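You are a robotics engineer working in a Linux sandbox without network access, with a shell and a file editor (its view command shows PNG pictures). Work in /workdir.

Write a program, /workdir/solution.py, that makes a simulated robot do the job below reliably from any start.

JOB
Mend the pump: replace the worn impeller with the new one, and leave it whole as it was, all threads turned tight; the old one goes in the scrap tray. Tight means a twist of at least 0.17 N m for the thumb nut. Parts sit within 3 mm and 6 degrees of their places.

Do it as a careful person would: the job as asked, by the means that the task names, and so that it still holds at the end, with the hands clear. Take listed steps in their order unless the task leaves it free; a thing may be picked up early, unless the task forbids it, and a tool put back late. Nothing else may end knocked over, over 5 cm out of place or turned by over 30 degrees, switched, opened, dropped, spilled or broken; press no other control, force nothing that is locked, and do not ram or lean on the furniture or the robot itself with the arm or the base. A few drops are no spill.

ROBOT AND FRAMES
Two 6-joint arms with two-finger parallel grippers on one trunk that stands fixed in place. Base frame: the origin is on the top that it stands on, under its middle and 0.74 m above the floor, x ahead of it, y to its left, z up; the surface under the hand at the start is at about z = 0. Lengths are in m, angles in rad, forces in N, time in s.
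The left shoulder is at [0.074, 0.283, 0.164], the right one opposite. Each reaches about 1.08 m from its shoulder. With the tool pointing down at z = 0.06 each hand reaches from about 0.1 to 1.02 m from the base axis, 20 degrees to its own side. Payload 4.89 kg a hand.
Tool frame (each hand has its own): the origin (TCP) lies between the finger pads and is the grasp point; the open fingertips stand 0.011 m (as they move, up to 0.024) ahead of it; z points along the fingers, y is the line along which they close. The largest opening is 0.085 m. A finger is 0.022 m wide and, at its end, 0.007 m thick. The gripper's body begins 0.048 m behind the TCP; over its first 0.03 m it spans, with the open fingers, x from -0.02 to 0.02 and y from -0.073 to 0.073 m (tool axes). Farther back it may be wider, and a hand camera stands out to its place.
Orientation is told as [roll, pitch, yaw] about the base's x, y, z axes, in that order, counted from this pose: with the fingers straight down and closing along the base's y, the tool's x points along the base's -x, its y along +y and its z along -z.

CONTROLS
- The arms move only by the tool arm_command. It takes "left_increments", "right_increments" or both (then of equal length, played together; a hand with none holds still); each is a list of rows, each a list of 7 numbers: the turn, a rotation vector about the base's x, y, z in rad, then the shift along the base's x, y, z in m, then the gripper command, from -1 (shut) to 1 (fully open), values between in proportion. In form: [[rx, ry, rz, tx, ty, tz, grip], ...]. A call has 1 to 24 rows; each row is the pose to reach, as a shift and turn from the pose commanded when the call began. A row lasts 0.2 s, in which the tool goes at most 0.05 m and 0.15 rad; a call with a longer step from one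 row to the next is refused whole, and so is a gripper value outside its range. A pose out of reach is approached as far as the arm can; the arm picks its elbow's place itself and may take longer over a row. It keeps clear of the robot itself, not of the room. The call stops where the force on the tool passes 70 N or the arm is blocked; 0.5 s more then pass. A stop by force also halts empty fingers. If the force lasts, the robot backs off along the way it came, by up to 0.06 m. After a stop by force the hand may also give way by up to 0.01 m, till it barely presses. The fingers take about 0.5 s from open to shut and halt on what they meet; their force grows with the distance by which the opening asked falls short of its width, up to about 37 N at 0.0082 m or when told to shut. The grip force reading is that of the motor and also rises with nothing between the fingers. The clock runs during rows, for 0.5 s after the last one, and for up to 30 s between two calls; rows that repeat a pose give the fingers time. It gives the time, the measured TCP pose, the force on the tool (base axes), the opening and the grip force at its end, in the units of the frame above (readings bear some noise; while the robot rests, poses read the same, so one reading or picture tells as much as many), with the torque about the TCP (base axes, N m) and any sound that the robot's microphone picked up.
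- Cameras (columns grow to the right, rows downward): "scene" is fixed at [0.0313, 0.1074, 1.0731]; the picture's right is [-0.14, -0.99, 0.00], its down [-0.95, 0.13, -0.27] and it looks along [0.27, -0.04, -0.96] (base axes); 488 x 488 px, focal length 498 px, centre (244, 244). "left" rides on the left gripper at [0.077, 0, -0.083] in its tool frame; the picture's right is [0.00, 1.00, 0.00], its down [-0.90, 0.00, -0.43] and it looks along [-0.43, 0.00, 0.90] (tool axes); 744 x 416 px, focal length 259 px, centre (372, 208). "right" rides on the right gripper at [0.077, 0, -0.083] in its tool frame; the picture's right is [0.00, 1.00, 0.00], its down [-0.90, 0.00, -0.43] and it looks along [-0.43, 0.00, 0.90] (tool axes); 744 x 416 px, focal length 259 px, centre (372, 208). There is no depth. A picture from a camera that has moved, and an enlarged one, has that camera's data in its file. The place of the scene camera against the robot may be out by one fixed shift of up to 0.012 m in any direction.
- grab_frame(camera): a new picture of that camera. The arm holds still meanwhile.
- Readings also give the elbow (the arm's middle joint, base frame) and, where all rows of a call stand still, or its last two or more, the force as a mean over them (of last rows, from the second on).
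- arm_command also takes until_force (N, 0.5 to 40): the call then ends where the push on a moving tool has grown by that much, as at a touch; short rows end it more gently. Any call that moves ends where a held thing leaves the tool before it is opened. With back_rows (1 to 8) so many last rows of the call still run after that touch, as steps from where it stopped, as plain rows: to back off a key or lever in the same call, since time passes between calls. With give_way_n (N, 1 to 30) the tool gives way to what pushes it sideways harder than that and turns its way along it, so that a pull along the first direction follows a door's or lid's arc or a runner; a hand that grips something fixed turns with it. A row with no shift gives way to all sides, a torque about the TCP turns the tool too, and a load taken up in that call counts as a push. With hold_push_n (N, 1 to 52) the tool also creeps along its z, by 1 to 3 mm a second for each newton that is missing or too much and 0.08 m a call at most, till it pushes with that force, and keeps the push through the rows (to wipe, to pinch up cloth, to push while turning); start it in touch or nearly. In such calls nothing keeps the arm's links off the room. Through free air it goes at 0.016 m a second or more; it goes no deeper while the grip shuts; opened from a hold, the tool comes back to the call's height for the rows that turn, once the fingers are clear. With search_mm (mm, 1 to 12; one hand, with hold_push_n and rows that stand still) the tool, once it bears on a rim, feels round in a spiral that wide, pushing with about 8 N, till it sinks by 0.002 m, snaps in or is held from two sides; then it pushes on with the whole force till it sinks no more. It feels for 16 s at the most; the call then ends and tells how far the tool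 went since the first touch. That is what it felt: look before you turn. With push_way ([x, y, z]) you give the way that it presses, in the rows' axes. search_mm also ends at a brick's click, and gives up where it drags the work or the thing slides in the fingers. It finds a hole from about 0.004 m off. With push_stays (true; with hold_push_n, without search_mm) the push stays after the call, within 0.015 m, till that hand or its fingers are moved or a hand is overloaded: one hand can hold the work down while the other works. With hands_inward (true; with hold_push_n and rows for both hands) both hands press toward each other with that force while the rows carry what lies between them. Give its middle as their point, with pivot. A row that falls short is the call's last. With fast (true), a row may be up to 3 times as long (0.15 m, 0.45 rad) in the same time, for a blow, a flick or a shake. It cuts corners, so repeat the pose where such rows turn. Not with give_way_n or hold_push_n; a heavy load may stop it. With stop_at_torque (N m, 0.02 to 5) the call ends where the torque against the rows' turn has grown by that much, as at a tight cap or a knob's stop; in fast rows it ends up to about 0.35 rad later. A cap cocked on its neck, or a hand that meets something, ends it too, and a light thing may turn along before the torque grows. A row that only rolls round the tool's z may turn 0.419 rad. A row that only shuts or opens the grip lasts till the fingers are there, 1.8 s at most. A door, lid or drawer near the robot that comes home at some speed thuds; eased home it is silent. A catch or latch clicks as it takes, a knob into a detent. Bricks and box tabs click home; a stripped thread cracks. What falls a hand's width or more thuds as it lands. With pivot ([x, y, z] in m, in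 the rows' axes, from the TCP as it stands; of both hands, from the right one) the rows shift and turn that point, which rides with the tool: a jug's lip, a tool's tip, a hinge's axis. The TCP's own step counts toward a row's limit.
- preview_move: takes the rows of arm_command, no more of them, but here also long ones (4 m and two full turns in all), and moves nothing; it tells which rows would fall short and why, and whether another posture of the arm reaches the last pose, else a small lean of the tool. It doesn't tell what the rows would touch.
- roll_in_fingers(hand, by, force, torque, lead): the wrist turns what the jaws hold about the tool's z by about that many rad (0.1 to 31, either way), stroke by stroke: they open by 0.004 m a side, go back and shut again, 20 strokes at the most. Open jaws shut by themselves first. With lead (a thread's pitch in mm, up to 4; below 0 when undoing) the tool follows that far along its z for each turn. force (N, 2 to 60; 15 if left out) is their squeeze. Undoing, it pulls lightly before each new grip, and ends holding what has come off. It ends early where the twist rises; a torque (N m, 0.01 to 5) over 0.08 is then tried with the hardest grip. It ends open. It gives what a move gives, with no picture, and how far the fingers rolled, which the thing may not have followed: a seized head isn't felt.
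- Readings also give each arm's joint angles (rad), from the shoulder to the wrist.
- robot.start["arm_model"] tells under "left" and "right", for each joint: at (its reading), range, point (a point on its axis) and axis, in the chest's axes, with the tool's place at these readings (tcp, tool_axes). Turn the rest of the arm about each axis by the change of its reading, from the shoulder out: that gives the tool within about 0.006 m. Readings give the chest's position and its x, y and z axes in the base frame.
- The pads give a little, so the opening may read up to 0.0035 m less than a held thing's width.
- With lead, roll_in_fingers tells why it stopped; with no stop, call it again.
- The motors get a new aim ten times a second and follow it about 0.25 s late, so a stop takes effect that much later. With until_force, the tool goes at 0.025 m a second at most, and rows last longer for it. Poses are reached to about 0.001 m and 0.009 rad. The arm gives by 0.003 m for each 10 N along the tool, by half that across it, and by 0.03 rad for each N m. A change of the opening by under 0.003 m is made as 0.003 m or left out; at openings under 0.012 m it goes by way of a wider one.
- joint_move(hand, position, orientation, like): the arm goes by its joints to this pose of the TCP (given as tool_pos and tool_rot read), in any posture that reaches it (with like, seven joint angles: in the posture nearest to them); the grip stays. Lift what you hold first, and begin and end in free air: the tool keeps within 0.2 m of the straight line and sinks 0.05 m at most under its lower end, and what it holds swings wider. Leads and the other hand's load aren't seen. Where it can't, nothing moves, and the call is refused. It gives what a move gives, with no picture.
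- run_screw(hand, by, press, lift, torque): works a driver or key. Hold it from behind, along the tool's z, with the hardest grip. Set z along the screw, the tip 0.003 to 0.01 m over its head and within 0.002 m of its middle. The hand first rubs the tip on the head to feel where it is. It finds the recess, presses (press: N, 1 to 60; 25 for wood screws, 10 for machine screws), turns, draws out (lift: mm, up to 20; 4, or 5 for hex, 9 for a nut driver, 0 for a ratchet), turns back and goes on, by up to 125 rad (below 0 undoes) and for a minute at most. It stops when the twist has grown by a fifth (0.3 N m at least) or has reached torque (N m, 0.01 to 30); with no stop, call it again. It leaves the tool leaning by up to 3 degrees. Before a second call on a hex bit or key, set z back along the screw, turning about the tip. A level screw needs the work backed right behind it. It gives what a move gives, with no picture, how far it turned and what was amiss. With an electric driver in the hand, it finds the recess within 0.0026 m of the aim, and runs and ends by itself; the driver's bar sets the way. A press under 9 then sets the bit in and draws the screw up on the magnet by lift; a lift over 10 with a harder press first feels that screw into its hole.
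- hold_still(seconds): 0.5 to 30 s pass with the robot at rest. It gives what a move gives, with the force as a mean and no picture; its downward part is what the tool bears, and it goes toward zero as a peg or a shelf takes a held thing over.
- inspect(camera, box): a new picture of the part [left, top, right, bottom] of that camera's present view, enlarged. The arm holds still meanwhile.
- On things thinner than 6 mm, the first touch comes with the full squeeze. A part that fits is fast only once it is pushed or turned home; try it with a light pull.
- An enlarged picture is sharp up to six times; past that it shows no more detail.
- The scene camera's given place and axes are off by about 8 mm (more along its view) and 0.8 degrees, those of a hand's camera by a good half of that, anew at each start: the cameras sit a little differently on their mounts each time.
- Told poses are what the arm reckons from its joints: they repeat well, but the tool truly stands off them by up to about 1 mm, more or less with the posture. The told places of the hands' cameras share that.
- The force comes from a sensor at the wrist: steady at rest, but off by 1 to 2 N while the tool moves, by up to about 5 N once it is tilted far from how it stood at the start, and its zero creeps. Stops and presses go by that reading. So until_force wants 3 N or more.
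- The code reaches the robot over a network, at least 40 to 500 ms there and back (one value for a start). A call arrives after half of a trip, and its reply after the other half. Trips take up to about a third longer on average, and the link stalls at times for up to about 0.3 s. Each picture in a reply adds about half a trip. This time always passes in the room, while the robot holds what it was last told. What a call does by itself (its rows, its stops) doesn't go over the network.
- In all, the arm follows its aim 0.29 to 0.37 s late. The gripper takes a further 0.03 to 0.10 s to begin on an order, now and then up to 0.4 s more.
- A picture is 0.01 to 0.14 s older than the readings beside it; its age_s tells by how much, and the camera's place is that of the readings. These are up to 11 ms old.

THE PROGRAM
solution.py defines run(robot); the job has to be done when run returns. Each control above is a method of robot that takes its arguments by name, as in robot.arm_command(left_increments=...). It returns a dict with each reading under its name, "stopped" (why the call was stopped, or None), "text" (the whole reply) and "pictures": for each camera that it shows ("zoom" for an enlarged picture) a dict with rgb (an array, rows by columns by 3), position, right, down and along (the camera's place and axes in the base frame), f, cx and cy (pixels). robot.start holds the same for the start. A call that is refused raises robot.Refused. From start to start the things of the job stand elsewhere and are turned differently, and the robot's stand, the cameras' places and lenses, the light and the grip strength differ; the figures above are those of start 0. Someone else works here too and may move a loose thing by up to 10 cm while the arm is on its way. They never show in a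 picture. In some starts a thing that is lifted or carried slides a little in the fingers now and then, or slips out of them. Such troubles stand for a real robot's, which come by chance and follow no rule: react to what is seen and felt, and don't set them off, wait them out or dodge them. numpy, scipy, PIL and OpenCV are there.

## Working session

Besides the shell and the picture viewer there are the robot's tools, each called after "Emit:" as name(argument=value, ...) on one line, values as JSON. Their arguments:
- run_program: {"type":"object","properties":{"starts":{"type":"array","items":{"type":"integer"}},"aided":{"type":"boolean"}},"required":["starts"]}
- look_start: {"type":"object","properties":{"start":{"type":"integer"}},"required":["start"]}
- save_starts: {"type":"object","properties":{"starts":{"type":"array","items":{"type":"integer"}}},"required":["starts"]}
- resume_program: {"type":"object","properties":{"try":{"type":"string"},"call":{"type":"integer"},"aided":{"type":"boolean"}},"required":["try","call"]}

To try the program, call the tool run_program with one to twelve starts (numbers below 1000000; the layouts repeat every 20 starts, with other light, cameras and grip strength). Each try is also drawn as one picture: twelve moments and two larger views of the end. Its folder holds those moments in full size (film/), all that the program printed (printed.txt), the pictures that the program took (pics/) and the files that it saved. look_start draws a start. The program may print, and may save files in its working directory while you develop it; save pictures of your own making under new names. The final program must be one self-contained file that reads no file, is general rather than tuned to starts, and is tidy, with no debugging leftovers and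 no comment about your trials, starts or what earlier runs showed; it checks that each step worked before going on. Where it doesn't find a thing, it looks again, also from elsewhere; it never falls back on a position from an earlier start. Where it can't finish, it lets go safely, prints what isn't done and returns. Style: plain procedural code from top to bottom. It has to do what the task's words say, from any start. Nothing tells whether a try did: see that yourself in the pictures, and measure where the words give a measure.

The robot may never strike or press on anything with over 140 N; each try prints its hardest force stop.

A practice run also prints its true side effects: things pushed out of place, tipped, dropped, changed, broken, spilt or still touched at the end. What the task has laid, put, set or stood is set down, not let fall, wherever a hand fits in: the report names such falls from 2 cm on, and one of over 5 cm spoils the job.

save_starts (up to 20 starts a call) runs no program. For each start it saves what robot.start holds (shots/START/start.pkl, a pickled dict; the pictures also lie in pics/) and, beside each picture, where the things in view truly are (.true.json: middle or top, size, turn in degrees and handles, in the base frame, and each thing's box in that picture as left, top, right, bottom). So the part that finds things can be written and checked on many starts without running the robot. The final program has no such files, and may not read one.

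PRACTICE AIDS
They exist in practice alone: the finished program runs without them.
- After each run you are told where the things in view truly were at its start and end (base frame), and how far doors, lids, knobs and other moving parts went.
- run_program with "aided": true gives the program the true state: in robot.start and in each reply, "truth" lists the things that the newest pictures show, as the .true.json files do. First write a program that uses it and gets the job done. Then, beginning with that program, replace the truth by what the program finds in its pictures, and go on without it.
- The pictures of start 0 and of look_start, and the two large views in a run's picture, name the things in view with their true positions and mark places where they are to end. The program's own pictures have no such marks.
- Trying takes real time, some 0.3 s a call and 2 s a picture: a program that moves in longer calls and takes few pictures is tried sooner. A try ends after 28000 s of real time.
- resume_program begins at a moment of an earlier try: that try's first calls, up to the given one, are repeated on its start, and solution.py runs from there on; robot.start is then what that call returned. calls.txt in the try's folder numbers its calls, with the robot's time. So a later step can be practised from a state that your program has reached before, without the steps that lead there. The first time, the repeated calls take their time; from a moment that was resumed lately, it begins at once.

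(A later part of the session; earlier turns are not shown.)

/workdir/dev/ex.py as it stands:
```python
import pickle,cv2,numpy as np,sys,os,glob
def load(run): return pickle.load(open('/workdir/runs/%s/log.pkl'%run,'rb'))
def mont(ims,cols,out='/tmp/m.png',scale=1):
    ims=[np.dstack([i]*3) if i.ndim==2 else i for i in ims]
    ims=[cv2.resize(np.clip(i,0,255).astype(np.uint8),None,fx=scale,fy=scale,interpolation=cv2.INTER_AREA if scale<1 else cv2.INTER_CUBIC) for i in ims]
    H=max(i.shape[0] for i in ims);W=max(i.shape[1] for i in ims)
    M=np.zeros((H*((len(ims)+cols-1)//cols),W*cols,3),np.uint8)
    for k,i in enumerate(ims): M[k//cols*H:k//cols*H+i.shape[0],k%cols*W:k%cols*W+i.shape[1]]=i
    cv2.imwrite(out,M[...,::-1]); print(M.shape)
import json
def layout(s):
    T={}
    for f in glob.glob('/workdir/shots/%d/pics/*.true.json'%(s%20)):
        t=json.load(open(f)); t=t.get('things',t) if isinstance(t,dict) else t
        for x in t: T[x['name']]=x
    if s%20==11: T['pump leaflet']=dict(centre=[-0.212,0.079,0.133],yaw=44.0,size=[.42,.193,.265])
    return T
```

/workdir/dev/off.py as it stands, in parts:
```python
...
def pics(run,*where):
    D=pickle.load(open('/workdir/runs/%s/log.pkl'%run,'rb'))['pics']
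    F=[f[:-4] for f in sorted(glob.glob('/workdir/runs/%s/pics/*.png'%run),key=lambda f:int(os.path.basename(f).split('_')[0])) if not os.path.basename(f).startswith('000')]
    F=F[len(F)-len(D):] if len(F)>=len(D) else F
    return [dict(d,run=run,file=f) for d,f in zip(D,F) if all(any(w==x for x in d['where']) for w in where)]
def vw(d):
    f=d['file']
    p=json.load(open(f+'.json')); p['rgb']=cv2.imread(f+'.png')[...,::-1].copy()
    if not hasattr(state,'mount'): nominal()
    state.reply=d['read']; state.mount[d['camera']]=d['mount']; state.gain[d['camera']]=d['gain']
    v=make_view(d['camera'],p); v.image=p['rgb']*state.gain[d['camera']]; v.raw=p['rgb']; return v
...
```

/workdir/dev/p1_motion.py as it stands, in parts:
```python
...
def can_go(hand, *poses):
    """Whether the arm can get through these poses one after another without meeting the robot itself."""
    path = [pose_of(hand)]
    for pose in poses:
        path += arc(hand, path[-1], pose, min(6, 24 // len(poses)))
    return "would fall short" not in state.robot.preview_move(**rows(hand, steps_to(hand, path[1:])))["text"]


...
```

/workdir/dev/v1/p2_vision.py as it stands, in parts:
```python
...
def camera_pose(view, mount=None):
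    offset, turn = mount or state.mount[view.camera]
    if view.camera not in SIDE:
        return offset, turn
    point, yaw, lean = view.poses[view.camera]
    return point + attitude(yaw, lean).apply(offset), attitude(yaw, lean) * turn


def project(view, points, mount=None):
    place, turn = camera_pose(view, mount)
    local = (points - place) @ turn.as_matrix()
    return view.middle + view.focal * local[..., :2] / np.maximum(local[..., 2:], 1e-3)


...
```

Emit:
run_program(starts=[0,2,4,5,6,8,9,10,11,16,19,13], aided=true)

```text
start 0: the program ran to its end; ended at 1538 s after 857 calls; force stops 0; side effects: none; picture: runs/022_start0/film.png
truly, at the start (base frame, m): roof cooler pump middle [0.213, 0.062, 0.083], turned -113.0 degrees; new impeller middle [0.296, 0.264, 0.021], turned -8.0 degrees; pump cover middle [0.207, 0.064, 0.159], turned -113.0 degrees; thumb nut middle [0.221, 0.098, 0.167], turned -113.0 degrees; thumb nut middle [0.194, 0.031, 0.167], turned -113.0 degrees; pump strainer middle [0.207, 0.064, 0.167], turned -113.0 degrees; scrap top [0.257, -0.187, 0.004], turned -104.0 degrees; pump leaflet middle [0.577, 0.187, 0.133], turned -91.0 degrees
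truly, at the end (base frame, m): 
END 857 1537.6

start 2: the program ran to its end; ended at 266 s after 212 calls; force stops 0; side effects: none; picture: runs/022_start2/film.png
truly, at the start (base frame, m): roof cooler pump middle [0.148, 0.085, 0.083], turned -124.0 degrees; new impeller middle [0.268, 0.343, 0.021], turned 88.0 degrees; pump cover middle [0.142, 0.089, 0.159], turned -124.0 degrees; thumb nut middle [0.163, 0.119, 0.167], turned -124.0 degrees; thumb nut middle [0.122, 0.059, 0.167], turned -124.0 degrees; pump strainer middle [0.142, 0.089, 0.167], turned -124.0 degrees; scrap top [0.348, -0.221, 0.004], turned -89.0 degrees; pump leaflet middle [0.559, 0.145, 0.133], turned -85.0 degrees; scrap tray middle [0.348, -0.221, 0.011], turned -89.0 degrees
truly, at the end (base frame, m): roof cooler pump middle [0.148, 0.086, 0.083], turned -124.0 degrees; new impeller middle [0.268, 0.343, 0.021], turned 88.0 degrees; pump cover middle [0.143, 0.09, 0.159], turned -124.0 degrees; thumb nut middle [0.163, 0.119, 0.167], turned -124.0 degrees; thumb nut middle [0.123, 0.06, 0.167], turned -124.0 degrees; pump strainer middle [0.909, -0.321, 0.036], turned 174.0 degrees; worn impeller middle [0.143, 0.09, 0.149], turned -124.0 degrees; scrap top [0.348, -0.221, 0.004], turned -89.0 degrees; teapot crown middle [0.1, -0.24, 0.018], turned -84.0 degrees; scrap tray middle [0.348, -0.221, 0.011], turned -89.0 degrees; spares board middle [0.287, 0.384, 0.01], turned -98.0 degrees
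Traceback (most recent call last):
Stopped: a nut was lost from sight. Not done: undo the first nut; undo the second nut; lift off the cover; put the worn impeller in the scrap tray; fit the new impeller; put the cover back; tighten the second nut; tighten the first nut; snap the strainer on; clear the hands.
END 212 266.0

start 4: the program ran to its end; ended at 1124 s after 771 calls; force stops 0; side effects: cp worn was dropped, not set down; picture: runs/022_start4/film.png
truly, at the start (base frame, m): roof cooler pump middle [0.204, 0.083, 0.083], turned -88.0 degrees; new impeller middle [0.276, 0.347, 0.021], turned 109.0 degrees; pump cover middle [0.197, 0.083, 0.159], turned -88.0 degrees; thumb nut middle [0.196, 0.119, 0.167], turned -88.0 degrees; thumb nut middle [0.198, 0.047, 0.167], turned -88.0 degrees; pump strainer middle [0.197, 0.083, 0.167], turned -88.0 degrees; scrap top [0.31, -0.196, 0.004], turned -94.0 degrees; pump leaflet middle [0.564, 0.049, 0.133], turned -89.0 degrees; scrap tray middle [0.31, -0.196, 0.011], turned -94.0 degrees
truly, at the end (base frame, m): 
Traceback (most recent call last):
Stopped: no hand can reach [0.275 0.345 0.048]. Not done: fit the new impeller; put the cover back; tighten the second nut; tighten the first nut; snap the strainer on; clear the hands.
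END 771 1119.4

start 5: the program ran to its end; ended at 967 s after 788 calls; force stops 0; side effects: none; picture: runs/022_start5/film.png
truly, at the start (base frame, m): roof cooler pump middle [0.34, 0.043, 0.083], turned -67.0 degrees; new impeller middle [0.328, 0.219, 0.021], turned 6.0 degrees; pump cover middle [0.334, 0.041, 0.159], turned -67.0 degrees; thumb nut middle [0.348, 0.008, 0.167], turned -67.0 degrees; pump strainer middle [0.334, 0.041, 0.167], turned -67.0 degrees; scrap top [0.306, -0.23, 0.004], turned -108.0 degrees; pump leaflet middle [0.555, 0.109, 0.133], turned -83.0 degrees; scrap tray middle [0.306, -0.23, 0.011], turned -108.0 degrees; spares board middle [0.292, 0.344, 0.01], turned -83.0 degrees
truly, at the end (base frame, m): roof cooler pump middle [0.347, 0.032, 0.083], turned -76.0 degrees; new impeller middle [0.328, 0.219, 0.021], turned 6.0 degrees; pump cover middle [0.341, 0.03, 0.159], turned -77.0 degrees; thumb nut middle [0.333, -0.028, 0.011], turned 109.0 degrees; thumb nut middle [0.465, -0.174, 0.013], turned 179.0 degrees; pump strainer middle [0.191, 0.03, 0.036], turned -67.0 degrees; worn impeller middle [0.341, 0.03, 0.149], turned -74.0 degrees; scrap top [0.306, -0.23, 0.004], turned -108.0 degrees; pump leaflet middle [0.555, 0.109, 0.133], turned -83.0 degrees; scrap tray middle [0.306, -0.23, 0.011], turned -108.0 degrees; spares board middle [0.292, 0.344, 0.01], turned -83.0 degrees; teapot crown middle [0.1, -0.24, 0.018], turned -84.0 degrees
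Traceback (most recent call last):
Stopped: the pump could not be measured. Not done: put the worn impeller in the scrap tray; fit the new impeller; put the cover back; tighten the second nut; tighten the first nut; snap the strainer on; clear the hands.
END 788 966.7

start 6: the program ran to its end; ended at 281 s after 230 calls; force stops 0; side effects: none; picture: runs/022_start6/film.png
truly, at the start (base frame, m): roof cooler pump middle [0.336, 0.056, 0.083], turned -132.0 degrees; new impeller middle [0.335, 0.263, 0.021], turned -171.0 degrees; pump cover middle [0.331, 0.06, 0.159], turned -132.0 degrees; thumb nut middle [0.355, 0.087, 0.167], turned -132.0 degrees; thumb nut middle [0.307, 0.034, 0.167], turned -132.0 degrees; pump strainer middle [0.331, 0.06, 0.167], turned -132.0 degrees; scrap top [0.279, -0.224, 0.004], turned -103.0 degrees; pump leaflet middle [0.557, 0.082, 0.133], turned -90.0 degrees; scrap tray middle [0.279, -0.224, 0.011], turned -103.0 degrees
truly, at the end (base frame, m): roof cooler pump middle [0.336, 0.055, 0.083], turned -133.0 degrees; new impeller middle [0.335, 0.263, 0.021], turned -171.0 degrees; pump cover middle [0.331, 0.06, 0.159], turned -133.0 degrees; thumb nut middle [0.356, 0.086, 0.167], turned -133.0 degrees; thumb nut middle [0.306, 0.034, 0.167], turned -134.0 degrees; pump strainer middle [0.284, 0.016, 0.134], turned -127.0 degrees; worn impeller middle [0.331, 0.06, 0.149], turned -133.0 degrees; scrap top [0.279, -0.224, 0.004], turned -103.0 degrees; pump leaflet middle [0.557, 0.082, 0.133], turned -90.0 degrees; scrap tray middle [0.279, -0.224, 0.011], turned -103.0 degrees; spares board middle [0.283, 0.362, 0.01], turned -80.0 degrees; teapot crown middle [0.1, -0.24, 0.018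], turned -84.0 degrees
Traceback (most recent call last):
Stopped: the nuts were not found. Not done: measure the pump; undo the first nut; undo the second nut; lift off the cover; put the worn impeller in the scrap tray; fit the new impeller; put the cover back; tighten the second nut; tighten the first nut; snap the strainer on; clear the hands.
END 230 280.4

start 8: the program ran to its end; ended at 431 s after 350 calls; force stops 0; side effects: cp nut1 is still touched; picture: runs/022_start8/film.png
truly, at the start (base frame, m): roof cooler pump middle [0.689, -0.036, 0.083], turned 25.0 degrees; new impeller middle [0.523, -0.19, 0.02], turned -61.0 degrees; pump cover middle [0.691, -0.042, 0.159], turned 25.0 degrees; thumb nut middle [0.659, -0.057, 0.167], turned 25.0 degrees; thumb nut middle [0.724, -0.027, 0.167], turned 25.0 degrees; pump strainer middle [0.691, -0.042, 0.167], turned 25.0 degrees; scrap top [0.524, 0.207, 0.004], turned 122.0 degrees; spares board middle [0.553, -0.333, 0.01], turned 96.0 degrees; scrap tray middle [0.524, 0.207, 0.011], turned 122.0 degrees
truly, at the end (base frame, m): roof cooler pump middle [0.727, -0.032, 0.084], turned 23.0 degrees; new impeller middle [0.523, -0.19, 0.02], turned -61.0 degrees; pump cover middle [0.73, -0.038, 0.16], turned 23.0 degrees; thumb nut middle [0.697, -0.052, 0.168], turned 23.0 degrees; thumb nut middle [0.728, -0.025, 0.197], turned 59.0 degrees; pump strainer middle [0.372, 0.287, 0.036], turned 5.0 degrees; worn impeller middle [0.731, -0.038, 0.15], turned 24.0 degrees; scrap top [0.528, 0.208, 0.004], turned 120.0 degrees; teapot crown middle [0.75, 0.29, 0.018], turned 95.0 degrees; scrap tray middle [0.528, 0.208, 0.011], turned 120.0 degrees; spares board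 middle [0.553, -0.333, 0.01], turned 96.0 degrees
Traceback (most recent call last):
Stopped: the right hand fell short of [ 0.726 -0.024  0.213]. Not done: undo the first nut; undo the second nut; lift off the cover; put the worn impeller in the scrap tray; fit the new impeller; put the cover back; tighten the second nut; tighten the first nut; snap the strainer on; clear the hands.
END 350 430.6

start 9: the program ran to its end; ended at 1174 s after 832 calls; force stops 0; side effects: none; picture: runs/022_start9/film.png
truly, at the start (base frame, m): roof cooler pump middle [0.654, -0.066, 0.083], turned 140.0 degrees; new impeller middle [0.633, -0.328, 0.021], turned -134.0 degrees; pump cover middle [0.658, -0.061, 0.159], turned 140.0 degrees; thumb nut middle [0.686, -0.085, 0.167], turned 140.0 degrees; thumb nut middle [0.631, -0.038, 0.167], turned 140.0 degrees; pump strainer middle [0.658, -0.061, 0.167], turned 140.0 degrees; scrap top [0.505, 0.17, 0.004], turned 56.0 degrees; pump leaflet middle [0.284, -0.028, 0.133], turned 90.0 degrees; scrap tray middle [0.505, 0.17, 0.011], turned 56.0 degrees; spares board middle [0.548, -0.388, 0.01], turned 85.0 degrees
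truly, at the end (base frame, m): roof cooler pump middle [0.641, -0.062, 0.083], turned 140.0 degrees; new impeller middle [0.749, -0.243, 0.012], turned -174.0 degrees; pump cover middle [0.814, -0.038, 0.009], turned -108.0 degrees; thumb nut middle [0.896, -0.354, 0.011], turned 126.0 degrees; thumb nut middle [0.704, -0.178, 0.013], turned -168.0 degrees; pump strainer middle [0.501, -0.002, 0.036], turned -52.0 degrees; worn impeller middle [0.645, -0.057, 0.149], turned 158.0 degrees; scrap top [0.505, 0.17, 0.004], turned 56.0 degrees
END 832 1174.3

start 10: the program ran to its end; ended at 1065 s after 770 calls; force stops 0; side effects: cp worn was dropped, not set down; picture: runs/022_start10/film.png
truly, at the start (base frame, m): roof cooler pump middle [0.202, 0.043, 0.083], turned -154.0 degrees; new impeller middle [0.184, 0.305, 0.021], turned -68.0 degrees; pump cover middle [0.199, 0.048, 0.159], turned -154.0 degrees; thumb nut middle [0.232, 0.064, 0.167], turned -154.0 degrees; thumb nut middle [0.167, 0.033, 0.167], turned -154.0 degrees; pump strainer middle [0.199, 0.048, 0.167], turned -154.0 degrees; scrap top [0.298, -0.201, 0.004], turned -119.0 degrees; pump leaflet middle [0.559, 0.104, 0.133], turned -87.0 degrees; scrap tray middle [0.298, -0.201, 0.011], turned -119.0 degrees
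truly, at the end (base frame, m): roof cooler pump middle [0.149, 0.022, 0.083], turned -135.0 degrees; new impeller middle [0.184, 0.305, 0.021], turned -68.0 degrees; pump cover middle [0.426, 0.501, 0.014], turned 151.0 degrees; thumb nut middle [0.475, 0.34, 0.011], turned 86.0 degrees; thumb nut middle [0.426, -0.059, 0.011], turned 38.0 degrees; pump strainer middle [0.397, 0.076, 0.036], turned -133.0 degrees; worn impeller middle [0.082, 0.296, 0.012], turned -109.0 degrees; scrap top [0.298, -0.201, 0.004], turned -119.0 degrees
Traceback (most recent call last):
Stopped: no hand can reach [0.185 0.305 0.048]. Not done: fit the new impeller; put the cover back; tighten the second nut; tighten the first nut; snap the strainer on; clear the hands.
END 770 1063.0

start 11: the program ran to its end; ended at 1442 s after 921 calls; force stops 0; side effects: cp impeller on the floor; cp nut0 on the floor; picture: runs/022_start11/film.png
truly, at the start (base frame, m): roof cooler pump middle [0.18, -0.088, 0.083], turned 83.0 degrees; new impeller middle [-0.104, -0.227, 0.021], turned -150.0 degrees; pump cover middle [0.186, -0.089, 0.159], turned 83.0 degrees; thumb nut middle [0.182, -0.124, 0.167], turned 83.0 degrees; thumb nut middle [0.191, -0.053, 0.167], turned 83.0 degrees; pump strainer middle [0.186, -0.089, 0.167], turned 83.0 degrees; scrap top [0.156, 0.165, 0.004], turned 33.0 degrees; teapot crown middle [0.382, 0.028, 0.018], turned 51.0 degrees
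truly, at the end (base frame, m): roof cooler pump middle [0.173, -0.075, 0.083], turned 83.0 degrees; new impeller middle [1.169, 0.385, -0.722], turned -8.0 degrees; pump cover middle [0.345, -0.062, 0.009], turned -104.0 degrees; thumb nut middle [1.911, -0.45, -0.723], turned 61.0 degrees; thumb nut middle [0.312, -0.189, 0.011], turned -162.0 degrees; pump strainer middle [0.35, 0.131, 0.036], turned -123.0 degrees; worn impeller middle [0.179, -0.075, 0.149], turned 79.0 degrees; scrap top [0.156, 0.165, 0.004], turned 33.0 degrees
END 921 1441.0

start 16: the program ran to its end; ended at 248 s after 177 calls; force stops 0; side effects: none; picture: runs/022_start16/film.png
truly, at the start (base frame, m): roof cooler pump middle [0.328, 0.017, 0.083], turned -101.0 degrees; new impeller middle [0.188, 0.295, 0.021], turned -95.0 degrees; pump cover middle [0.322, 0.019, 0.159], turned -101.0 degrees; thumb nut middle [0.328, 0.054, 0.167], turned -101.0 degrees; thumb nut middle [0.315, -0.017, 0.167], turned -101.0 degrees; pump strainer middle [0.322, 0.019, 0.167], turned -101.0 degrees; scrap top [0.282, -0.165, 0.004], turned -72.0 degrees; pump leaflet middle [0.558, 0.041, 0.133], turned -86.0 degrees; spares board middle [0.304, 0.349, 0.01], turned -96.0 degrees
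truly, at the end (base frame, m): roof cooler pump middle [0.328, 0.016, 0.083], turned -101.0 degrees; new impeller middle [0.188, 0.295, 0.021], turned -95.0 degrees; pump cover middle [0.322, 0.017, 0.159], turned -101.0 degrees; thumb nut middle [0.329, 0.053, 0.167], turned -101.0 degrees; thumb nut middle [0.315, -0.018, 0.167], turned -101.0 degrees; pump strainer middle [0.322, 0.017, 0.168], turned -102.0 degrees; scrap top [0.282, -0.165, 0.004], turned -72.0 degrees; pump leaflet middle [0.558, 0.041, 0.133], turned -86.0 degrees; scrap tray middle [0.282, -0.165, 0.011], turned -72.0 degrees
Traceback (most recent call last):
Stopped: the pump was not found. Not done: measure the pump; undo the first nut; undo the second nut; lift off the cover; put the worn impeller in the scrap tray; fit the new impeller; put the cover back; tighten the second nut; tighten the first nut; snap the strainer on; clear the hands.
END 177 246.6

start 19: the program ran to its end; ended at 314 s after 250 calls; force stops 0; side effects: none; picture: runs/022_start19/film.png
truly, at the start (base frame, m): roof cooler pump middle [0.288, 0.074, 0.083], turned -98.0 degrees; new impeller middle [0.18, 0.206, 0.017], turned -151.0 degrees; pump cover middle [0.282, 0.075, 0.159], turned -98.0 degrees; thumb nut middle [0.287, 0.111, 0.167], turned -98.0 degrees; thumb nut middle [0.277, 0.039, 0.167], turned -98.0 degrees; pump strainer middle [0.282, 0.075, 0.167], turned -98.0 degrees; scrap top [0.37, -0.198, 0.004], turned -75.0 degrees; pump leaflet middle [0.578, 0.061, 0.133], turned -91.0 degrees; scrap tray middle [0.37, -0.198, 0.011], turned -75.0 degrees
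truly, at the end (base frame, m): roof cooler pump middle [0.288, 0.073, 0.083], turned -99.0 degrees; new impeller middle [0.18, 0.206, 0.017], turned -151.0 degrees; pump cover middle [0.282, 0.074, 0.159], turned -99.0 degrees; thumb nut middle [0.288, 0.11, 0.167], turned -99.0 degrees; thumb nut middle [0.276, 0.039, 0.167], turned -99.0 degrees; pump strainer middle [0.278, 0.018, 0.136], turned -49.0 degrees; worn impeller middle [0.282, 0.074, 0.149], turned -99.0 degrees; scrap top [0.37, -0.198, 0.004], turned -75.0 degrees; pump leaflet middle [0.578, 0.061, 0.133], turned -91.0 degrees; spares board middle [0.271, 0.372, 0.01], turned -83.0 degrees; scrap tray middle [0.37, -0.198, 0.011], turned -75.0 degrees; teapot crown middle [0.1, -0.24, 0.018], turned -84.0 degrees
Traceback (most recent call last):
Stopped: the nuts were not found. Not done: measure the pump; undo the first nut; undo the second nut; lift off the cover; put the worn impeller in the scrap tray; fit the new impeller; put the cover back; tighten the second nut; tighten the first nut; snap the strainer on; clear the hands.
END 250 313.4

start 13: the program ran to its end; ended at 1117 s after 863 calls; force stops 0; side effects: none; picture: runs/022_start13/film.png
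truly, at the start (base frame, m): roof cooler pump middle [0.257, 0.005, 0.083], turned -138.0 degrees; new impeller middle [0.306, 0.23, 0.021], turned 106.0 degrees; pump cover middle [0.253, 0.01, 0.159], turned -138.0 degrees; thumb nut middle [0.28, 0.033, 0.167], turned -138.0 degrees; thumb nut middle [0.226, -0.014, 0.167], turned -138.0 degrees; pump strainer middle [0.253, 0.01, 0.167], turned -138.0 degrees; scrap top [0.392, -0.185, 0.004], turned -76.0 degrees; pump leaflet middle [0.575, 0.151, 0.133], turned -90.0 degrees; spares board middle [0.292, 0.288, 0.01], turned -107.0 degrees
truly, at the end (base frame, m): roof cooler pump middle [0.246, -0.002, 0.083], turned -132.0 degrees; new impeller middle [0.302, -0.158, 0.012], turned -15.0 degrees; pump cover middle [0.412, -0.173, 0.013], turned -123.0 degrees; thumb nut middle [0.331, -0.104, 0.012], turned -146.0 degrees; thumb nut middle [0.087, -0.017, 0.011], turned 159.0 degrees; pump strainer middle [0.43, 0.209, 0.036], turned 23.0 degrees; worn impeller middle [0.242, 0.002, 0.149], turned -120.0 degrees; scrap top [0.394, -0.186, 0.004], turned -77.0 degrees; teapot crown middle [0.1, -0.24, 0.018], turned -84.0 degrees; scrap tray middle [0.394, -0.186, 0.011], turned -77.0 degrees
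END 863 1117.4
```

```bash
cd /workdir/runs; grep -H "LANDED\|LOST\|DROP" 022*/notes.txt | sed 's/\/notes.txt//; s/022_start//; s/  */ /g' | cut -d' ' -f1,3- | sed 's/^\([0-9]*\):[0-9]*/\1/' | awk '/DROP/{d=$0; sub(/.*DROP [a-z]* ?[a-z]* (over|way)/,"",d); m=($0~/over/)?"over":"way"; next}{print $0, m}' | cut -c1-130 | sort -k4,4 -s
```

```text
0 1244.2 LANDED cover (0.204 0.05 0.184) -120 0 (0.175 0.193) dist 0.4014 over
10 889.8 LANDED cover (0.426 0.501 0.014) 151 7 (-0.001 0.03) dist 0.3612 over
11 1145.5 LANDED cover (0.345 -0.062 0.009) -104 0 (0 0.018) dist 0.06626 over
13 875.9 LANDED cover (0.412 -0.173 0.013) -123 180 (0.004 0.022) dist 0.1723 over
4 960.3 LANDED cover (0.187 0.068 0.183) -108 4 (0.171 0.196) dist 0.1961 over
5 854.8 LANDED cover (0.341 0.03 0.159) -77 0 (0.15 0.168) dist 0.003176 over
9 921.0 LANDED cover (0.814 -0.038 0.009) -108 180 (0 0.018) dist 0.2673 over
0 1537.6 LOST new impeller over
11 1433.4 LANDED new impeller (1.169 0.385 -0.722) -8 0 (-0.734 -0.71) dist 0.7722 way
13 1100.1 LANDED new impeller (0.302 -0.158 0.012) -15 0 (0 0.024) dist 0.08503 way
9 1147.1 LANDED new impeller (0.749 -0.243 0.012) -174 0 (0 0.024) dist 0.05864 way
0 734.1 LANDED nut (0.334 0.14 0.013) -82 0 (0 0.026) dist 0.05089 way
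0 1049.7 LANDED nut (0.495 -0.21 0.011) -128 76 (-0.008 0.03) dist 0.04576 way
10 547.4 LANDED nut (0.426 -0.059 0.011) 38 90 (-0.003 0.025) dist 0.2729 over
10 767.4 LOST nut over
11 745.9 LANDED nut (0.312 -0.189 0.011) -162 90 (-0.003 0.025) dist 0.09723 way
11 994.2 LOST nut over
13 519.1 LANDED nut (0.087 -0.017 0.011) 159 90 (-0.003 0.025) dist 0.2232 way
13 732.0 LANDED nut (0.331 -0.104 0.012) -146 90 (0 0.023) dist 0.118 way
4 593.4 LANDED nut (0.309 0.009 0.013) -74 0 (0 0.026) dist 0.05838 way
4 828.1 LOST nut over
5 526.8 LANDED nut (0.465 -0.174 0.013) 179 0 (0 0.026) dist 0.02014 way
5 723.9 LOST nut way
9 584.0 LANDED nut (0.704 -0.179 0.013) -168 180 (0 0.026) dist 0.08246 way
9 792.0 LOST nut over
0 207.7 LANDED strainer (0.312 -0.091 0.038) 115 172 (-0.008 0.083) dist 0.08536 way
10 158.2 LANDED strainer (0.435 0.063 0.06) 169 37 (-0.006 0.126) dist 0.07957 way
11 288.1 LANDED strainer (0.35 0.131 0.036) -123 0 (0 0.072) dist 0.01965 way
13 144.5 LANDED strainer (0.43 0.209 0.036) 23 180 (0 0.072) dist 0.1296 way
16 181.8 LANDED strainer (0.322 0.017 0.168) -102 0 (0.132 0.204) dist 0.1714 way
19 168.5 LANDED strainer (0.278 0.018 0.136) -49 78 (0.067 0.205) dist 0.1532 way
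2 163.2 LANDED strainer (0.909 -0.321 0.036) 174 180 (0 0.072) dist 0.6798 way
4 174.8 LANDED strainer (0.128 -0.015 0.036) -94 180 (0 0.072) dist 0.2525 way
5 146.4 LANDED strainer (0.191 0.03 0.036) -67 0 (0 0.072) dist 0.1103 way
6 137.9 LANDED strainer (0.284 0.016 0.134) -127 86 (0.077 0.19) dist 0.1289 way
8 126.3 LANDED strainer (0.372 0.287 0.036) 5 180 (0 0.072) dist 0.3069 way
9 167.8 LANDED strainer (0.501 -0.002 0.036) -52 0 (0 0.072) dist 0.03939 way
0 1451.1 LOST worn impeller over
10 1057.3 LANDED worn impeller (0.082 0.296 0.012) -109 0 (0 0.024) dist 0.2124 way
11 1336.4 LANDED worn impeller (0.179 -0.075 0.149) 79 0 (0.137 0.161) dist 0.001565 over
13 1017.9 LANDED worn impeller (0.242 0.002 0.149) -120 0 (0.137 0.161) dist 0.0005657 over
4 1111.2 LOST worn impeller over
9 1066.7 LANDED worn impeller (0.645 -0.057 0.149) 158 0 (0.137 0.161) dist 0.001118 over
```

```bash
cd /workdir/runs; grep -H "SEARCH" 022*/notes.txt | sed 's/\/notes.txt//; s/022_start//; s/  */ /g' | head -3 | cut -c1-900;  grep -H "SEARCH" 022*/notes.txt | sed 's/\/notes.txt//; s/022_start//; s/  */ /g; s/|.*//; s/:.*SEARCH//' | sort -k2,2 -s | cut -c1-100
```

```text
0: 376 615.8 SEARCH nut 0 touch 0.1992 end [ -4.5 -9.5 199.7] (7 -4.9 9.7) 12.9 | (time_s: 615.8 right joints allow a turn about the tool's z of: [2.269, -3.665] the right tool went since the first touch: [-0.0044, -0.0094, 0.0003] chest position: [-0.0001, 0.0001, 0.1639] chest axes: [[1.0, 0.0, 0.0], [0.0, 1.0, 0.0], [0.0, 0.0, 1.0]])
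0: 382 641.7 SEARCH nut 0.0012 touch 0.1943 end [ -0.2 -0.9 193.4] (0.4 1.7 8) 17.8 | (time_s: 641.7 right joints allow a turn about the tool's z of: [2.269, -3.665] the right tool went since the first touch: [0.0006, -0.0009, -0.0007] chest position: [-0.0001, 0.0001, 0.1639] chest axes: [[1.0, 0.0, 0.0001], [0.0, 1.0, 0.0], [-0.0001, 0.0, 1.0]])
0: 391 672.1 SEARCH nut 0.002 touch 0.1935 end [ -4.1 1.2 192.6] (-1.7 -5.5 6.9) 17.7 | (time_s: 672.1 right joints allow a turn about the tool's z of: [2.269, -3.665] the right tool went since the first touch: [-0.0021, -0.0003, -0.0008] chest position: [-0.0001, 0.0001, 0.1639] chest axes: [[1.0, 0.0, 0.0001], [0.0, 1.0, 0.0], [-0.0001, 0.0, 1.0]])
0 cover 0 touch 0.1807 end [ 0.3 0. 179.8] (-0.6 -1.8 9.1) 17.8 
0 cover 0.0012 touch 0.1941 end [ 0.6 0.3 179.9] (0.8 0.2 1.4) 3.7 
0 cover 0.002 touch 0.1942 end [ 0.2 -0.1 179.5] (3.6 -1.9 6.7) 19.4 
0 cover 0.003 touch 0.1952 end [ -0.2 0.5 179.2] (0.5 -0.3 1.1) 5.1 
10 cover 0 touch 0.1813 end [ -0.1 0.4 179.9] (0.5 -4.3 8.4) 17.4 
10 cover 0.0012 touch 0.181 end [ 0.8 -1.3 179.7] (-0.1 3.4 7.2) 17.3 
10 cover 0.002 touch 0.1938 end [ 0.4 -0.9 179.8] (-0.6 0.5 1.8) 3.2 
10 cover 0.003 touch 0.1966 end [ 0. 0.5 180. ] (-0.3 0.5 1.4) 5.5 
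11 cover 0 touch 0.183 end [ 0.3 -0.3 178.9] (0 1.3 6.3) 17.7 
11 cover 0.0012 touch 0.1825 end [ -0.8 -1.1 179. ] (1.4 1.1 4.7) 17.7 
11 cover 0.002 touch 0.191 end [ -0.1 -0.2 179.1] (-5.7 1.9 7) 18.3 
11 cover 0.003 touch 0.1946 end [ -1. -0.9 178.9] (0.7 0.2 -0.1) 3.7 
13 cover 0 touch 0.18 end [ 0.1 0.4 179.7] (1.7 -3.3 7.2) 17.2 
13 cover 0.0012 touch 0.1796 end [ 0.7 -1. 179.1] (-0.8 0.3 9.9) 17.2 
13 cover 0.002 touch 0.1952 end [ 0.3 0.3 179.4] (-0.7 -0.6 1) 4.7 
13 cover 0.003 touch 0.1951 end [ 1.3 0.6 179. ] (-0.4 0.2 1) 4.7 
4 cover 0 touch 0.185 end [ 0.2 0.1 179.8] (5.4 -2.3 6.6) 17.9 
4 cover 0.0012 touch 0.1949 end [ 0.8 0.2 179.4] (0.6 -1.2 6.6) 20 
4 cover 0.002 touch 0.1946 end [ 1.2 -0.1 179.5] (0.1 0.5 0.1) 3.7 
4 cover 0.003 touch 0.1979 end [ 1.3 -0.2 179.5] (0.3 0.9 0.7) 4.7 
5 cover 0 touch 0.1797 end [ -0.2 -0.5 179. ] (-3.8 0.1 9) 17.2 
5 cover 0.0012 touch 0.1938 end [ -1.2 0.4 178.5] (-1.1 -3.7 7.2) 18.2 
5 cover 0.002 touch 0.1932 end [ -0.3 -0.3 178.5] (-0.8 -0.2 0) 3.3 
5 cover 0.003 touch 0.1931 end [ -2. -1. 178.1] (1.7 -0.9 7.4) 18.7 
9 cover 0 touch 0.1816 end [ 0.5 -0.4 180. ] (0 2.7 8.4) 17.3 
9 cover 0.0012 touch 0.1949 end [ 0.2 0.1 179.9] (-2.7 -2.9 9) 18.4 
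9 cover 0.002 touch 0.1948 end [ 0.2 0.3 180. ] (0.5 -0.2 2.1) 3.6 
9 cover 0.003 touch 0.198 end [ 0.5 -0.1 180. ] (0.4 -0.8 1.7) 3.8 
0 nut 0 touch 0.1992 end [ -4.5 -9.5 199.7] (7 -4.9 9.7) 12.9 
0 nut 0.0012 touch 0.1943 end [ -0.2 -0.9 193.4] (0.4 1.7 8) 17.8 
0 nut 0.002 touch 0.1935 end [ -4.1 1.2 192.6] (-1.7 -5.5 6.9) 17.7 
0 nut 0.003 touch 0.1925 end [ -2.4 -1.3 192.2] (1.8 -1 7.7) 17.7 
10 nut 0 touch 0.1977 end [ -8.1 -7.8 197.9] (-5.1 0.3 9.4) 12.9 
10 nut 0.0012 touch 0.2151 end [ -0.9 0.2 295.2] (-0.8 0.1 -0.1) 17.4 
10 nut 0.002 touch 0.2095 end [ 0.4 -5.4 204.1] (-0.3 0.3 1.3) 13.1 
10 nut 0.003 touch 0.2093 end [ 1.4 -1.9 204. ] (-0.5 0.3 2.2) 13.4 
11 nut 0 touch 0.1979 end [ -0.8 12.3 198.1] (-6.4 2.7 10) 12.8 
11 nut 0.0012 touch 0.1931 end [ 0.1 -0.2 192.7] (1.1 -2.4 6) 17.5 
11 nut 0.002 touch 0.1926 end [ -3. -0.7 192.2] (-1.8 -1.2 6.6) 17.6 
11 nut 0.003 touch 0.1922 end [ 0.3 0.4 191.7] (-3.3 2.6 7.2) 17.5 
13 nut 0 touch 0.2047 end [ -8.8 0.1 201. ] (-5.2 -10.2 12.5) 8.9 
13 nut 0.0012 touch 0.1943 end [ 0.1 0.4 193.6] (0.1 1.9 8.9) 17.2 
13 nut 0.002 touch 0.1937 end [ -1. 0.2 193.6] (2 1.5 7.6) 17.3 
13 nut 0.003 touch 0.1934 end [ 5.6 -1.1 192.8] (1.5 2 8) 17.3 
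4 nut 0 touch 0.1987 end [ -3. -10.6 198.8] (6 -4.5 7.2) 12.1 
4 nut 0.0012 touch 0.1934 end [ 8.5 3.9 193.5] (-0.7 -7 4.7) 17.5 
4 nut 0.002 touch 0.193 end [ 4.8 1.7 191.9] (-2.7 0.4 5.1) 17.4 
4 nut 0.003 touch 0.2061 end [ -1.6 0.7 191.9] (0.2 0.4 0.3) 5 
5 nut 0 touch 0.2045 end [ 0.6 -3.6 200.9] (7 -6.9 11) 17.6 
5 nut 0.0012 touch 0.2057 end [ -0.1 1.9 193.8] (-0.3 -0.3 0.6) 5 
5 nut 0.002 touch 0.1941 end [ -2.3 0.4 193.4] (2.9 0.1 6) 17.5 
5 nut 0.003 touch 0.2072 end [ 0.1 2.7 193.4] (-0.6 -0.5 0.4) 4.6 
8 nut 0 touch 0.1995 end [ 3.4 9.1 200.5] (7.2 -1.7 7) 17.3 
9 nut 0 touch 0.2001 end [ -7. 8.8 200.7] (-4.8 -6.6 9.7) 10.3 
9 nut 0.0012 touch 0.1954 end [ 1.7 2.2 194.7] (-2.3 -1.2 7.2) 17.4 
9 nut 0.002 touch 0.1951 end [ -1.5 -6. 193.9] (-1.2 5.5 8.5) 17.4 
9 nut 0.003 touch 0.1937 end [ -8.9 -7.5 193.2] (1.3 -4.3 8.3) 17.3 
0 worn impeller 0 touch 0.1763 end [ 0.2 0.1 175.9] (1.5 2 8.3) 17.7 
0 worn impeller 0.0012 touch 0.1758 end [ -0.3 0.5 175.5] (2.3 0.3 6.8) 17.8 
0 worn impeller 0.002 touch 0.194 end [ 0.3 0.7 175.1] (1.7 -0.9 9.2) 21 
0 worn impeller 0.003 touch 0.1949 end [ 0. 1.3 175. ] (0 -1 0.8) 5.6 
10 worn impeller 0 touch 0.1762 end [ -0.3 0.7 175.9] (-1.7 0.3 8.8) 17.4 
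10 worn impeller 0.0012 touch 0.176 end [ 0. 1. 175.9] (1.7 -6.7 9.5) 17.4 
10 worn impeller 0.002 touch 0.1937 end [ 0.6 -0.5 175.7] (-2.5 3.1 7.8) 20.5 
10 worn impeller 0.003 touch 0.1949 end [ 0.7 -0.2 175.6] (-0.9 0.4 1.9) 3.8 
11 worn impeller 0 touch 0.1764 end [ 0. -0.7 176.2] (1.4 0.8 6.4) 17.5 
11 worn impeller 0.0012 touch 0.1761 end [ 0.5 -1. 176. ] (0.1 1 5.8) 17.5 
11 worn impeller 0.002 touch 0.1936 end [ -0.1 -0.1 175.7] (-0.2 1.6 9) 19.9 
11 worn impeller 0.003 touch 0.1959 end [ 0.8 -0.5 175.6] (0 -0.4 0.2) 5 
13 worn impeller 0 touch 0.1761 end [ 0.3 0. 175.5] (-0.8 -0.8 7.6) 17.3 
13 worn impeller 0.0012 touch 0.1754 end [ 1.4 -1.3 175.1] (-0.6 2.7 7.3) 17.3 
13 worn impeller 0.002 touch 0.1952 end [ 0.8 -0.7 175.4] (-0.1 0.1 1) 4.4 
13 worn impeller 0.003 touch 0.1951 end [ 1.4 -0.8 175.1] (-0.5 0 1.5) 5.5 
4 worn impeller 0 touch 0.1759 end [ 0.1 -0.1 175.7] (2.9 1.4 5.6) 17.5 
4 worn impeller 0.0012 touch 0.1757 end [ 0.8 0.3 175.4] (-0.8 -4 6.7) 17.5 
4 worn impeller 0.002 touch 0.1941 end [ 0.4 -0.1 175.3] (0.6 0 0.1) 3.9 
4 worn impeller 0.003 touch 0.1936 end [ 1. -0.7 175.1] (0.3 0.4 -0.2) 3.8 
9 worn impeller 0 touch 0.1761 end [ 0.4 0.1 175.8] (-0.2 -0.4 6.5) 17.4 
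9 worn impeller 0.0012 touch 0.1761 end [ 1. -1.1 175.8] (-0.2 0.9 9.1) 17.6 
9 worn impeller 0.002 touch 0.1956 end [ 0.4 -0.2 175.7] (-0.4 -0.4 1.5) 3.5 
9 worn impeller 0.003 touch 0.1942 end [ 1.1 -1.2 175.5] (1.7 0.2 9.6) 19.6 
```

```bash
cd /workdir/runs; for s in 4 10; do sed -n '/fit the new/,$p' 022_start$s/notes.txt | grep preview | sed 's/  */ /g; s/would fall short//' | cut -c1-200 | awk '{k=$4 $5 $6; print}' | head -12; done; grep -A28 "undo the first" 022_start2/notes.txt | tail -3; tail -32 022_start2/notes.txt | head -22 | cut -c1-180; grep -H "plan" 022*/notes.txt | cut -c1-150
```

```text
 750 1119.4 preview left hand : row 18 (row 18: the arm would meet the robot's body; short by 0.004 m and 0.0 rad; no clear posture reaches the last pose from here; it does w
 751 1119.4 preview left hand : row 18 (row 18: the arm would meet the robot's body; short by 0.004 m and 0.0 rad; no clear posture reaches the last pose from here; it does w
 752 1119.4 preview left hand : row 18 (row 18: the arm would meet the robot's body; short by 0.004 m and 0.0 rad; no clear posture reaches the last pose from here; it does w
 753 1119.4 preview left hand : row 18 (row 18: the arm would meet the robot's body; short by 0.004 m and 0.0 rad; no clear posture reaches the last pose from here; it does w
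 754 1119.4 preview left hand : row 18 (row 18: the arm would meet the robot's body; short by 0.004 m and 0.0 rad; no clear posture reaches the last pose from here; it does w
 755 1119.4 preview left hand : row 18 (row 18: the arm would meet the robot's body; short by 0.004 m and 0.0 rad; no clear posture reaches the last pose from here; it does w
 756 1119.4 preview left hand : row 18 (row 18: the arm would meet the robot's body; short by 0.004 m and 0.0 rad; no clear posture reaches the last pose from here; it does w
 757 1119.4 preview left hand : row 18 (row 18: the arm would meet the robot's body; short by 0.004 m and 0.0 rad; no clear posture reaches the last pose from here; it does w
 758 1119.4 preview left hand : row 18 (row 18: the arm would meet the robot's body; short by 0.004 m and 0.0 rad; no clear posture reaches the last pose from here; it does w
 759 1119.4 preview left hand : row 18 (row 18: the arm would meet the robot's body; short by 0.004 m and 0.0 rad; no clear posture reaches the last pose from here; it does w
 760 1119.4 preview left hand : row 18 (row 18: the arm would meet the robot's body; short by 0.004 m and 0.0 rad; no clear posture reaches the last pose from here; it does w
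 761 1119.4 preview left hand : row 18 (row 18: the arm would meet the robot's body; short by 0.004 m and 0.0 rad; no clear posture reaches the last pose from here; it does w
 749 1063.0 preview left hand : row 15, 16, 17, 18 (row 15: the arm would meet the robot's body; short by 0.028 m and 0.0 rad; no clear posture reaches the last pose from her
 750 1063.0 preview left hand : row 15, 16, 17, 18 (row 15: the arm would meet the robot's body; short by 0.026 m and 0.0 rad; no clear posture reaches the last pose from her
 751 1063.0 preview left hand : row 15, 16, 17, 18 (row 15: the arm would meet the robot's body; short by 0.022 m and 0.0 rad; no clear posture reaches the last pose from her
 752 1063.0 preview left hand : row 15, 16, 17, 18 (row 15: the arm would meet the robot's body; short by 0.022 m and 0.0 rad; no clear posture reaches the last pose from her
 753 1063.0 preview left hand : row 15, 16, 17, 18 (row 15: the arm would meet the robot's body; short by 0.005 m and 0.0 rad; no clear posture reaches the last pose from her
 754 1063.0 preview left hand : row 15, 16, 17, 18 (row 15: the arm would meet the robot's body; short by 0.005 m and 0.0 rad; no clear posture reaches the last pose from her
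 755 1063.0 preview left hand : row 16, 17, 18 (row 16: the arm would meet the robot's body; short by 0.005 m and 0.0 rad; no clear posture reaches the last pose from here; i
 756 1063.0 preview right hand : row 12, 13, 14, 15, 16, 17, 18 (row 12: the arm would meet the other arm; short by 0.077 m and 0.035 rad; no clear posture reaches the last p
 757 1063.0 preview right hand : row 12, 13, 14, 15, 16, 17, 18 (row 12: the arm would meet the other arm; short by 0.036 m and 0.105 rad; no clear posture reaches the last p
 758 1063.0 preview right hand : row 12, 13, 14, 15, 16, 17, 18 (row 12: the arm would meet the other arm; short by 0.037 m and 0.087 rad; no clear posture reaches the last p
 759 1063.0 preview right hand : row 12, 13, 14, 15, 16, 17, 18 (row 12: the arm would meet the other arm; short by 0.036 m and 0.0 rad; no clear posture reaches the last pos
 760 1063.0 preview right hand : row 12, 13, 14, 15, 16, 17, 18 (row 12: the arm would meet the other arm; short by 0.051 m and 0.07 rad; no clear posture reaches the last po
<run_path>.Trouble: a nut was lost from sight
Stopped: a nut was lost from sight. Not done: undo the first nut; undo the second nut; lift off the cover; put the worn impeller in the scrap tray; fit the new impeller; put the cover back; tighten the second nut; tighten the first nut; snap the strainer on; clear the hands.
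END 212 266.0
 197  244.2 locate NUT_FACE 1.576 [0.1613 0.1206 0.18  ]
 197  244.2 locate NUT_FACE 1.92 [0.1155 0.0539 0.18  ]
 197  244.2 locate NUT_FACE 1.535 [0.1593 0.119  0.18  ]
 197  244.2 locate NUT_FACE 1.347 [0.1223 0.0619 0.18  ]
 197  244.2 locate NUT_FACE 1.844 [0.1661 0.1266 0.18  ]
 197  244.2 locate NUT_FACE 1.767 [0.1259 0.0589 0.18  ]
 197  244.2 locate NUT_FACE 1.957 [0.1699 0.1236 0.18  ]
 197  244.2 locate NUT_FACE 1.912 [0.1223 0.0539 0.18  ]
 197  244.2 locate NUT_FACE 1.504 [0.1661 0.1184 0.18  ]
 197  244.2 mount right 15 0.1282 0.6949 [-0.7772  0.069  10.3328 -4.0415 -4.1116 -0.7997]
 197  244.2 pump [0.1427 0.0894] -124.1 0.07189
 197  244.2 ===== undo the first nut
 203  257.5 locate FLANGE 0.8816 [0.1427 0.09   0.129 ]
 206  259.5 cover 0.4835 [0.1417 0.0887 0.152 ] 55.04
 210  263.4 cover 0.4913 [0.1428 0.0896 0.152 ] 54.91
 210  263.4 pinpoint [0.1422 0.0892 0.1533] [55.0368 54.9118]
 210  263.4 pump [0.1422 0.0892] -125
Traceback (most recent call last):
  File "solution.py", line 1346, in run
    step(*things)
    ~~~~^^^^^^^^^
  File "solution.py", line 1164, in remove_nut
022_start0/notes.txt:  71  113.2 plan left ([0.2692 0.0371 0.1104] 2.731 [ 0.1994  0.4585 -0.    ]) (left right)
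022_start10/notes.txt:  71   86.3 plan left ([ 0.2274 -0.0126  0.1104] 1.998 [ 0.455   0.2073 -0.    ]) (left right)
022_start11/notes.txt:  49   65.3 plan left ([ 0.1207 -0.089   0.1084] -0.2436 [ 0.6241 -0.437   0.    ]) (right left)
022_start11/notes.txt:  75  100.4 plan left ([ 0.1189 -0.088   0.1077] -0.3081 [ 0.5663 -0.6136  0.    ]) (right left)
022_start11/notes.txt: 101  134.4 plan left ([ 0.1208 -0.0889  0.1084] -0.2436 [ 0.6241 -0.437   0.    ]) (left right)
022_start11/notes.txt: 138  191.0 plan left ([ 0.1212 -0.0851  0.1106] -0.181 [ 0.2935 -0.3752  0.    ]) (right left)
022_start13/notes.txt:  71   78.5 plan left ([ 0.2976 -0.04    0.1104] 2.304 [ 0.3716  0.3346 -0.    ]) (left right)
022_start16/notes.txt:  71   95.5 plan left ([0.3843 0.0013 0.1106] 2.991 [ 0.3996  0.2592 -0.    ]) (left right)
022_start19/notes.txt:  71   91.5 plan left ([0.348  0.0639 0.1104] 2.976 [ 0.0825  0.4931 -0.    ]) (left right)
022_start2/notes.txt:  71   87.2 plan left ([0.1978 0.0518 0.1104] 2.548 [ 0.2796  0.4145 -0.    ]) (left right)
022_start4/notes.txt:  71   92.9 plan left ([0.2642 0.0862 0.1104] 3.185 [-0.0218  0.4995  0.    ]) (left right)
022_start5/notes.txt:  70   75.4 plan right ([0.3929 0.0679 0.1113] -2.714 [-0.1368  0.3003  0.    ]) (right left)
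022_start6/notes.txt:  49   61.5 plan left ([0.3799 0.0138 0.1104] 2.391 [ 0.341   0.3657 -0.    ]) (left right)
022_start8/notes.txt:  48   52.8 plan right ([0.6642 0.0196 0.1104] -1.143 [-0.455  -0.2073  0.    ]) (right left)
022_start9/notes.txt:  71   85.4 plan left ([ 0.6139 -0.1118  0.1104] 0.8465 [ 0.3745 -0.3313  0.    ]) (left right)
```

```bash
cd /workdir/dev; cat > t15.py <<'E'
from off import *
import sys
RUNS=[os.path.basename(r) for r in sorted(glob.glob('/workdir/runs/022_start*'))]
def cases(name=None,tag='close'):
    out={}
    for r in RUNS:
        for d in pics(r):
            if d.get('tag')==tag and (name is None or d['part']==name):
                out.setdefault((r,d['part'],tuple(d['true']['centre']) if tag=='close' else tuple(d['drop'])),[]).append(d)
    return out
if __name__=='__main__':
    ims=[]
    for k,D in cases(sys.argv[1]).items():
        print(k,D[0]['true']['tilt'],len(D))
        for d in (D+D)[:5]:
            v=vw(d); c=project(v,np.array(k[2])); r=int(float(sys.argv[2])*v.focal/np.linalg.norm(camera_pose(v)[0]-k[2]))
            ims.append(cv2.resize(cv2.getRectSubPix(v.raw,(2*r,2*r),tuple(map(float,c))),(140,140),interpolation=cv2.INTER_AREA))
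    mont(ims,10)
E
python3 t15.py nut 0.024
```

```text
('022_start0', 'nut', (0.334, 0.14, 0.013)) 0 5
('022_start0', 'nut', (0.495, -0.21, 0.011)) 76 5
('022_start10', 'nut', (0.426, -0.059, 0.011)) 90 5
('022_start11', 'nut', (0.312, -0.189, 0.011)) 90 5
('022_start13', 'nut', (0.087, -0.017, 0.011)) 90 2
('022_start13', 'nut', (0.331, -0.104, 0.012)) 90 5
('022_start4', 'nut', (0.309, 0.009, 0.013)) 0 5
('022_start5', 'nut', (0.465, -0.174, 0.013)) 0 5
('022_start9', 'nut', (0.704, -0.179, 0.013)) 180 5
(700, 1400, 3)
```

View /tmp/m.png

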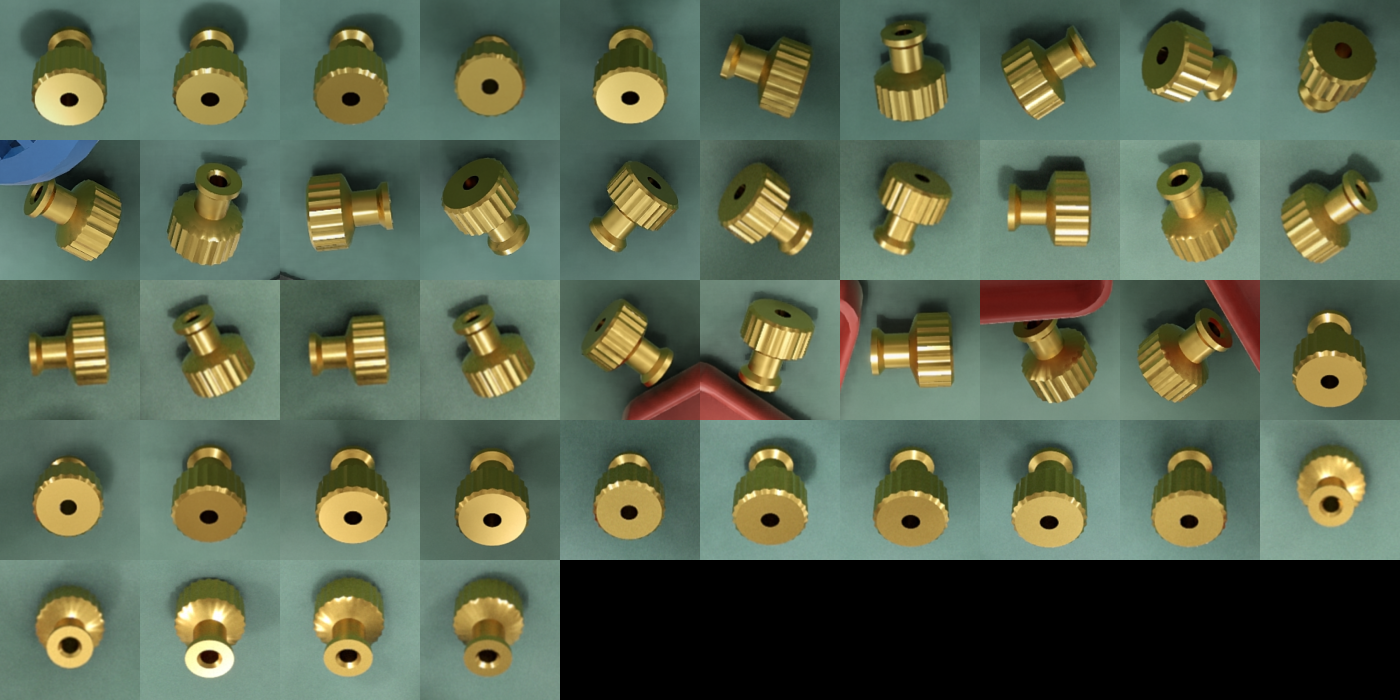

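```bash
cd /workdir/dev; python3 t15.py strainer 0.085; cp /tmp/m.png /tmp/m1.png; python3 - <<'E'
from t15 import *
ims=[]
for name,h in (('cover',.06),('worn impeller',.04),('new impeller',.04)):
    for k,D in cases(name).items():
        print(k,D[0]['true']['tilt'],len(D))
        for d in (D+D+D)[:4]:
            v=vw(d); c=project(v,np.array(k[2])); r=int(h*v.focal/np.linalg.norm(camera_pose(v)[0]-k[2]))
            ims.append(cv2.resize(cv2.getRectSubPix(v.raw,(2*r,2*r),tuple(map(float,c))),(116,116),interpolation=cv2.INTER_AREA))
mont(ims,12)
E
grep -h "robot's body" ../runs/022_start10/calls.txt | head -1
```

```text
('022_start0', 'strainer', (0.312, -0.091, 0.038)) 172 5
('022_start10', 'strainer', (0.435, 0.063, 0.06)) 37 5
('022_start11', 'strainer', (0.35, 0.131, 0.036)) 0 5
('022_start13', 'strainer', (0.43, 0.209, 0.036)) 180 5
('022_start16', 'strainer', (0.322, 0.017, 0.168)) 0 5
('022_start19', 'strainer', (0.278, 0.018, 0.136)) 78 5
('022_start4', 'strainer', (0.128, -0.015, 0.036)) 180 3
('022_start5', 'strainer', (0.191, 0.03, 0.036)) 0 4
('022_start6', 'strainer', (0.284, 0.016, 0.134)) 86 5
('022_start8', 'strainer', (0.372, 0.287, 0.036)) 180 3
('022_start9', 'strainer', (0.501, -0.002, 0.036)) 0 5
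(840, 1400, 3)
('022_start0', 'cover', (0.204, 0.05, 0.184)) 0 4
('022_start10', 'cover', (0.426, 0.501, 0.014)) 7 5
('022_start11', 'cover', (0.345, -0.062, 0.009)) 0 5
('022_start13', 'cover', (0.412, -0.173, 0.013)) 180 5
('022_start4', 'cover', (0.187, 0.068, 0.183)) 4 2
('022_start5', 'cover', (0.341, 0.03, 0.159)) 0 5
('022_start11', 'worn impeller', (0.179, -0.075, 0.149)) 0 3
('022_start13', 'worn impeller', (0.242, 0.002, 0.149)) 0 5
('022_start9', 'worn impeller', (0.645, -0.057, 0.149)) 0 5
('022_start13', 'new impeller', (0.302, -0.158, 0.012)) 0 4
('022_start9', 'new impeller', (0.749, -0.243, 0.012)) 0 5
(464, 1392, 3)
```

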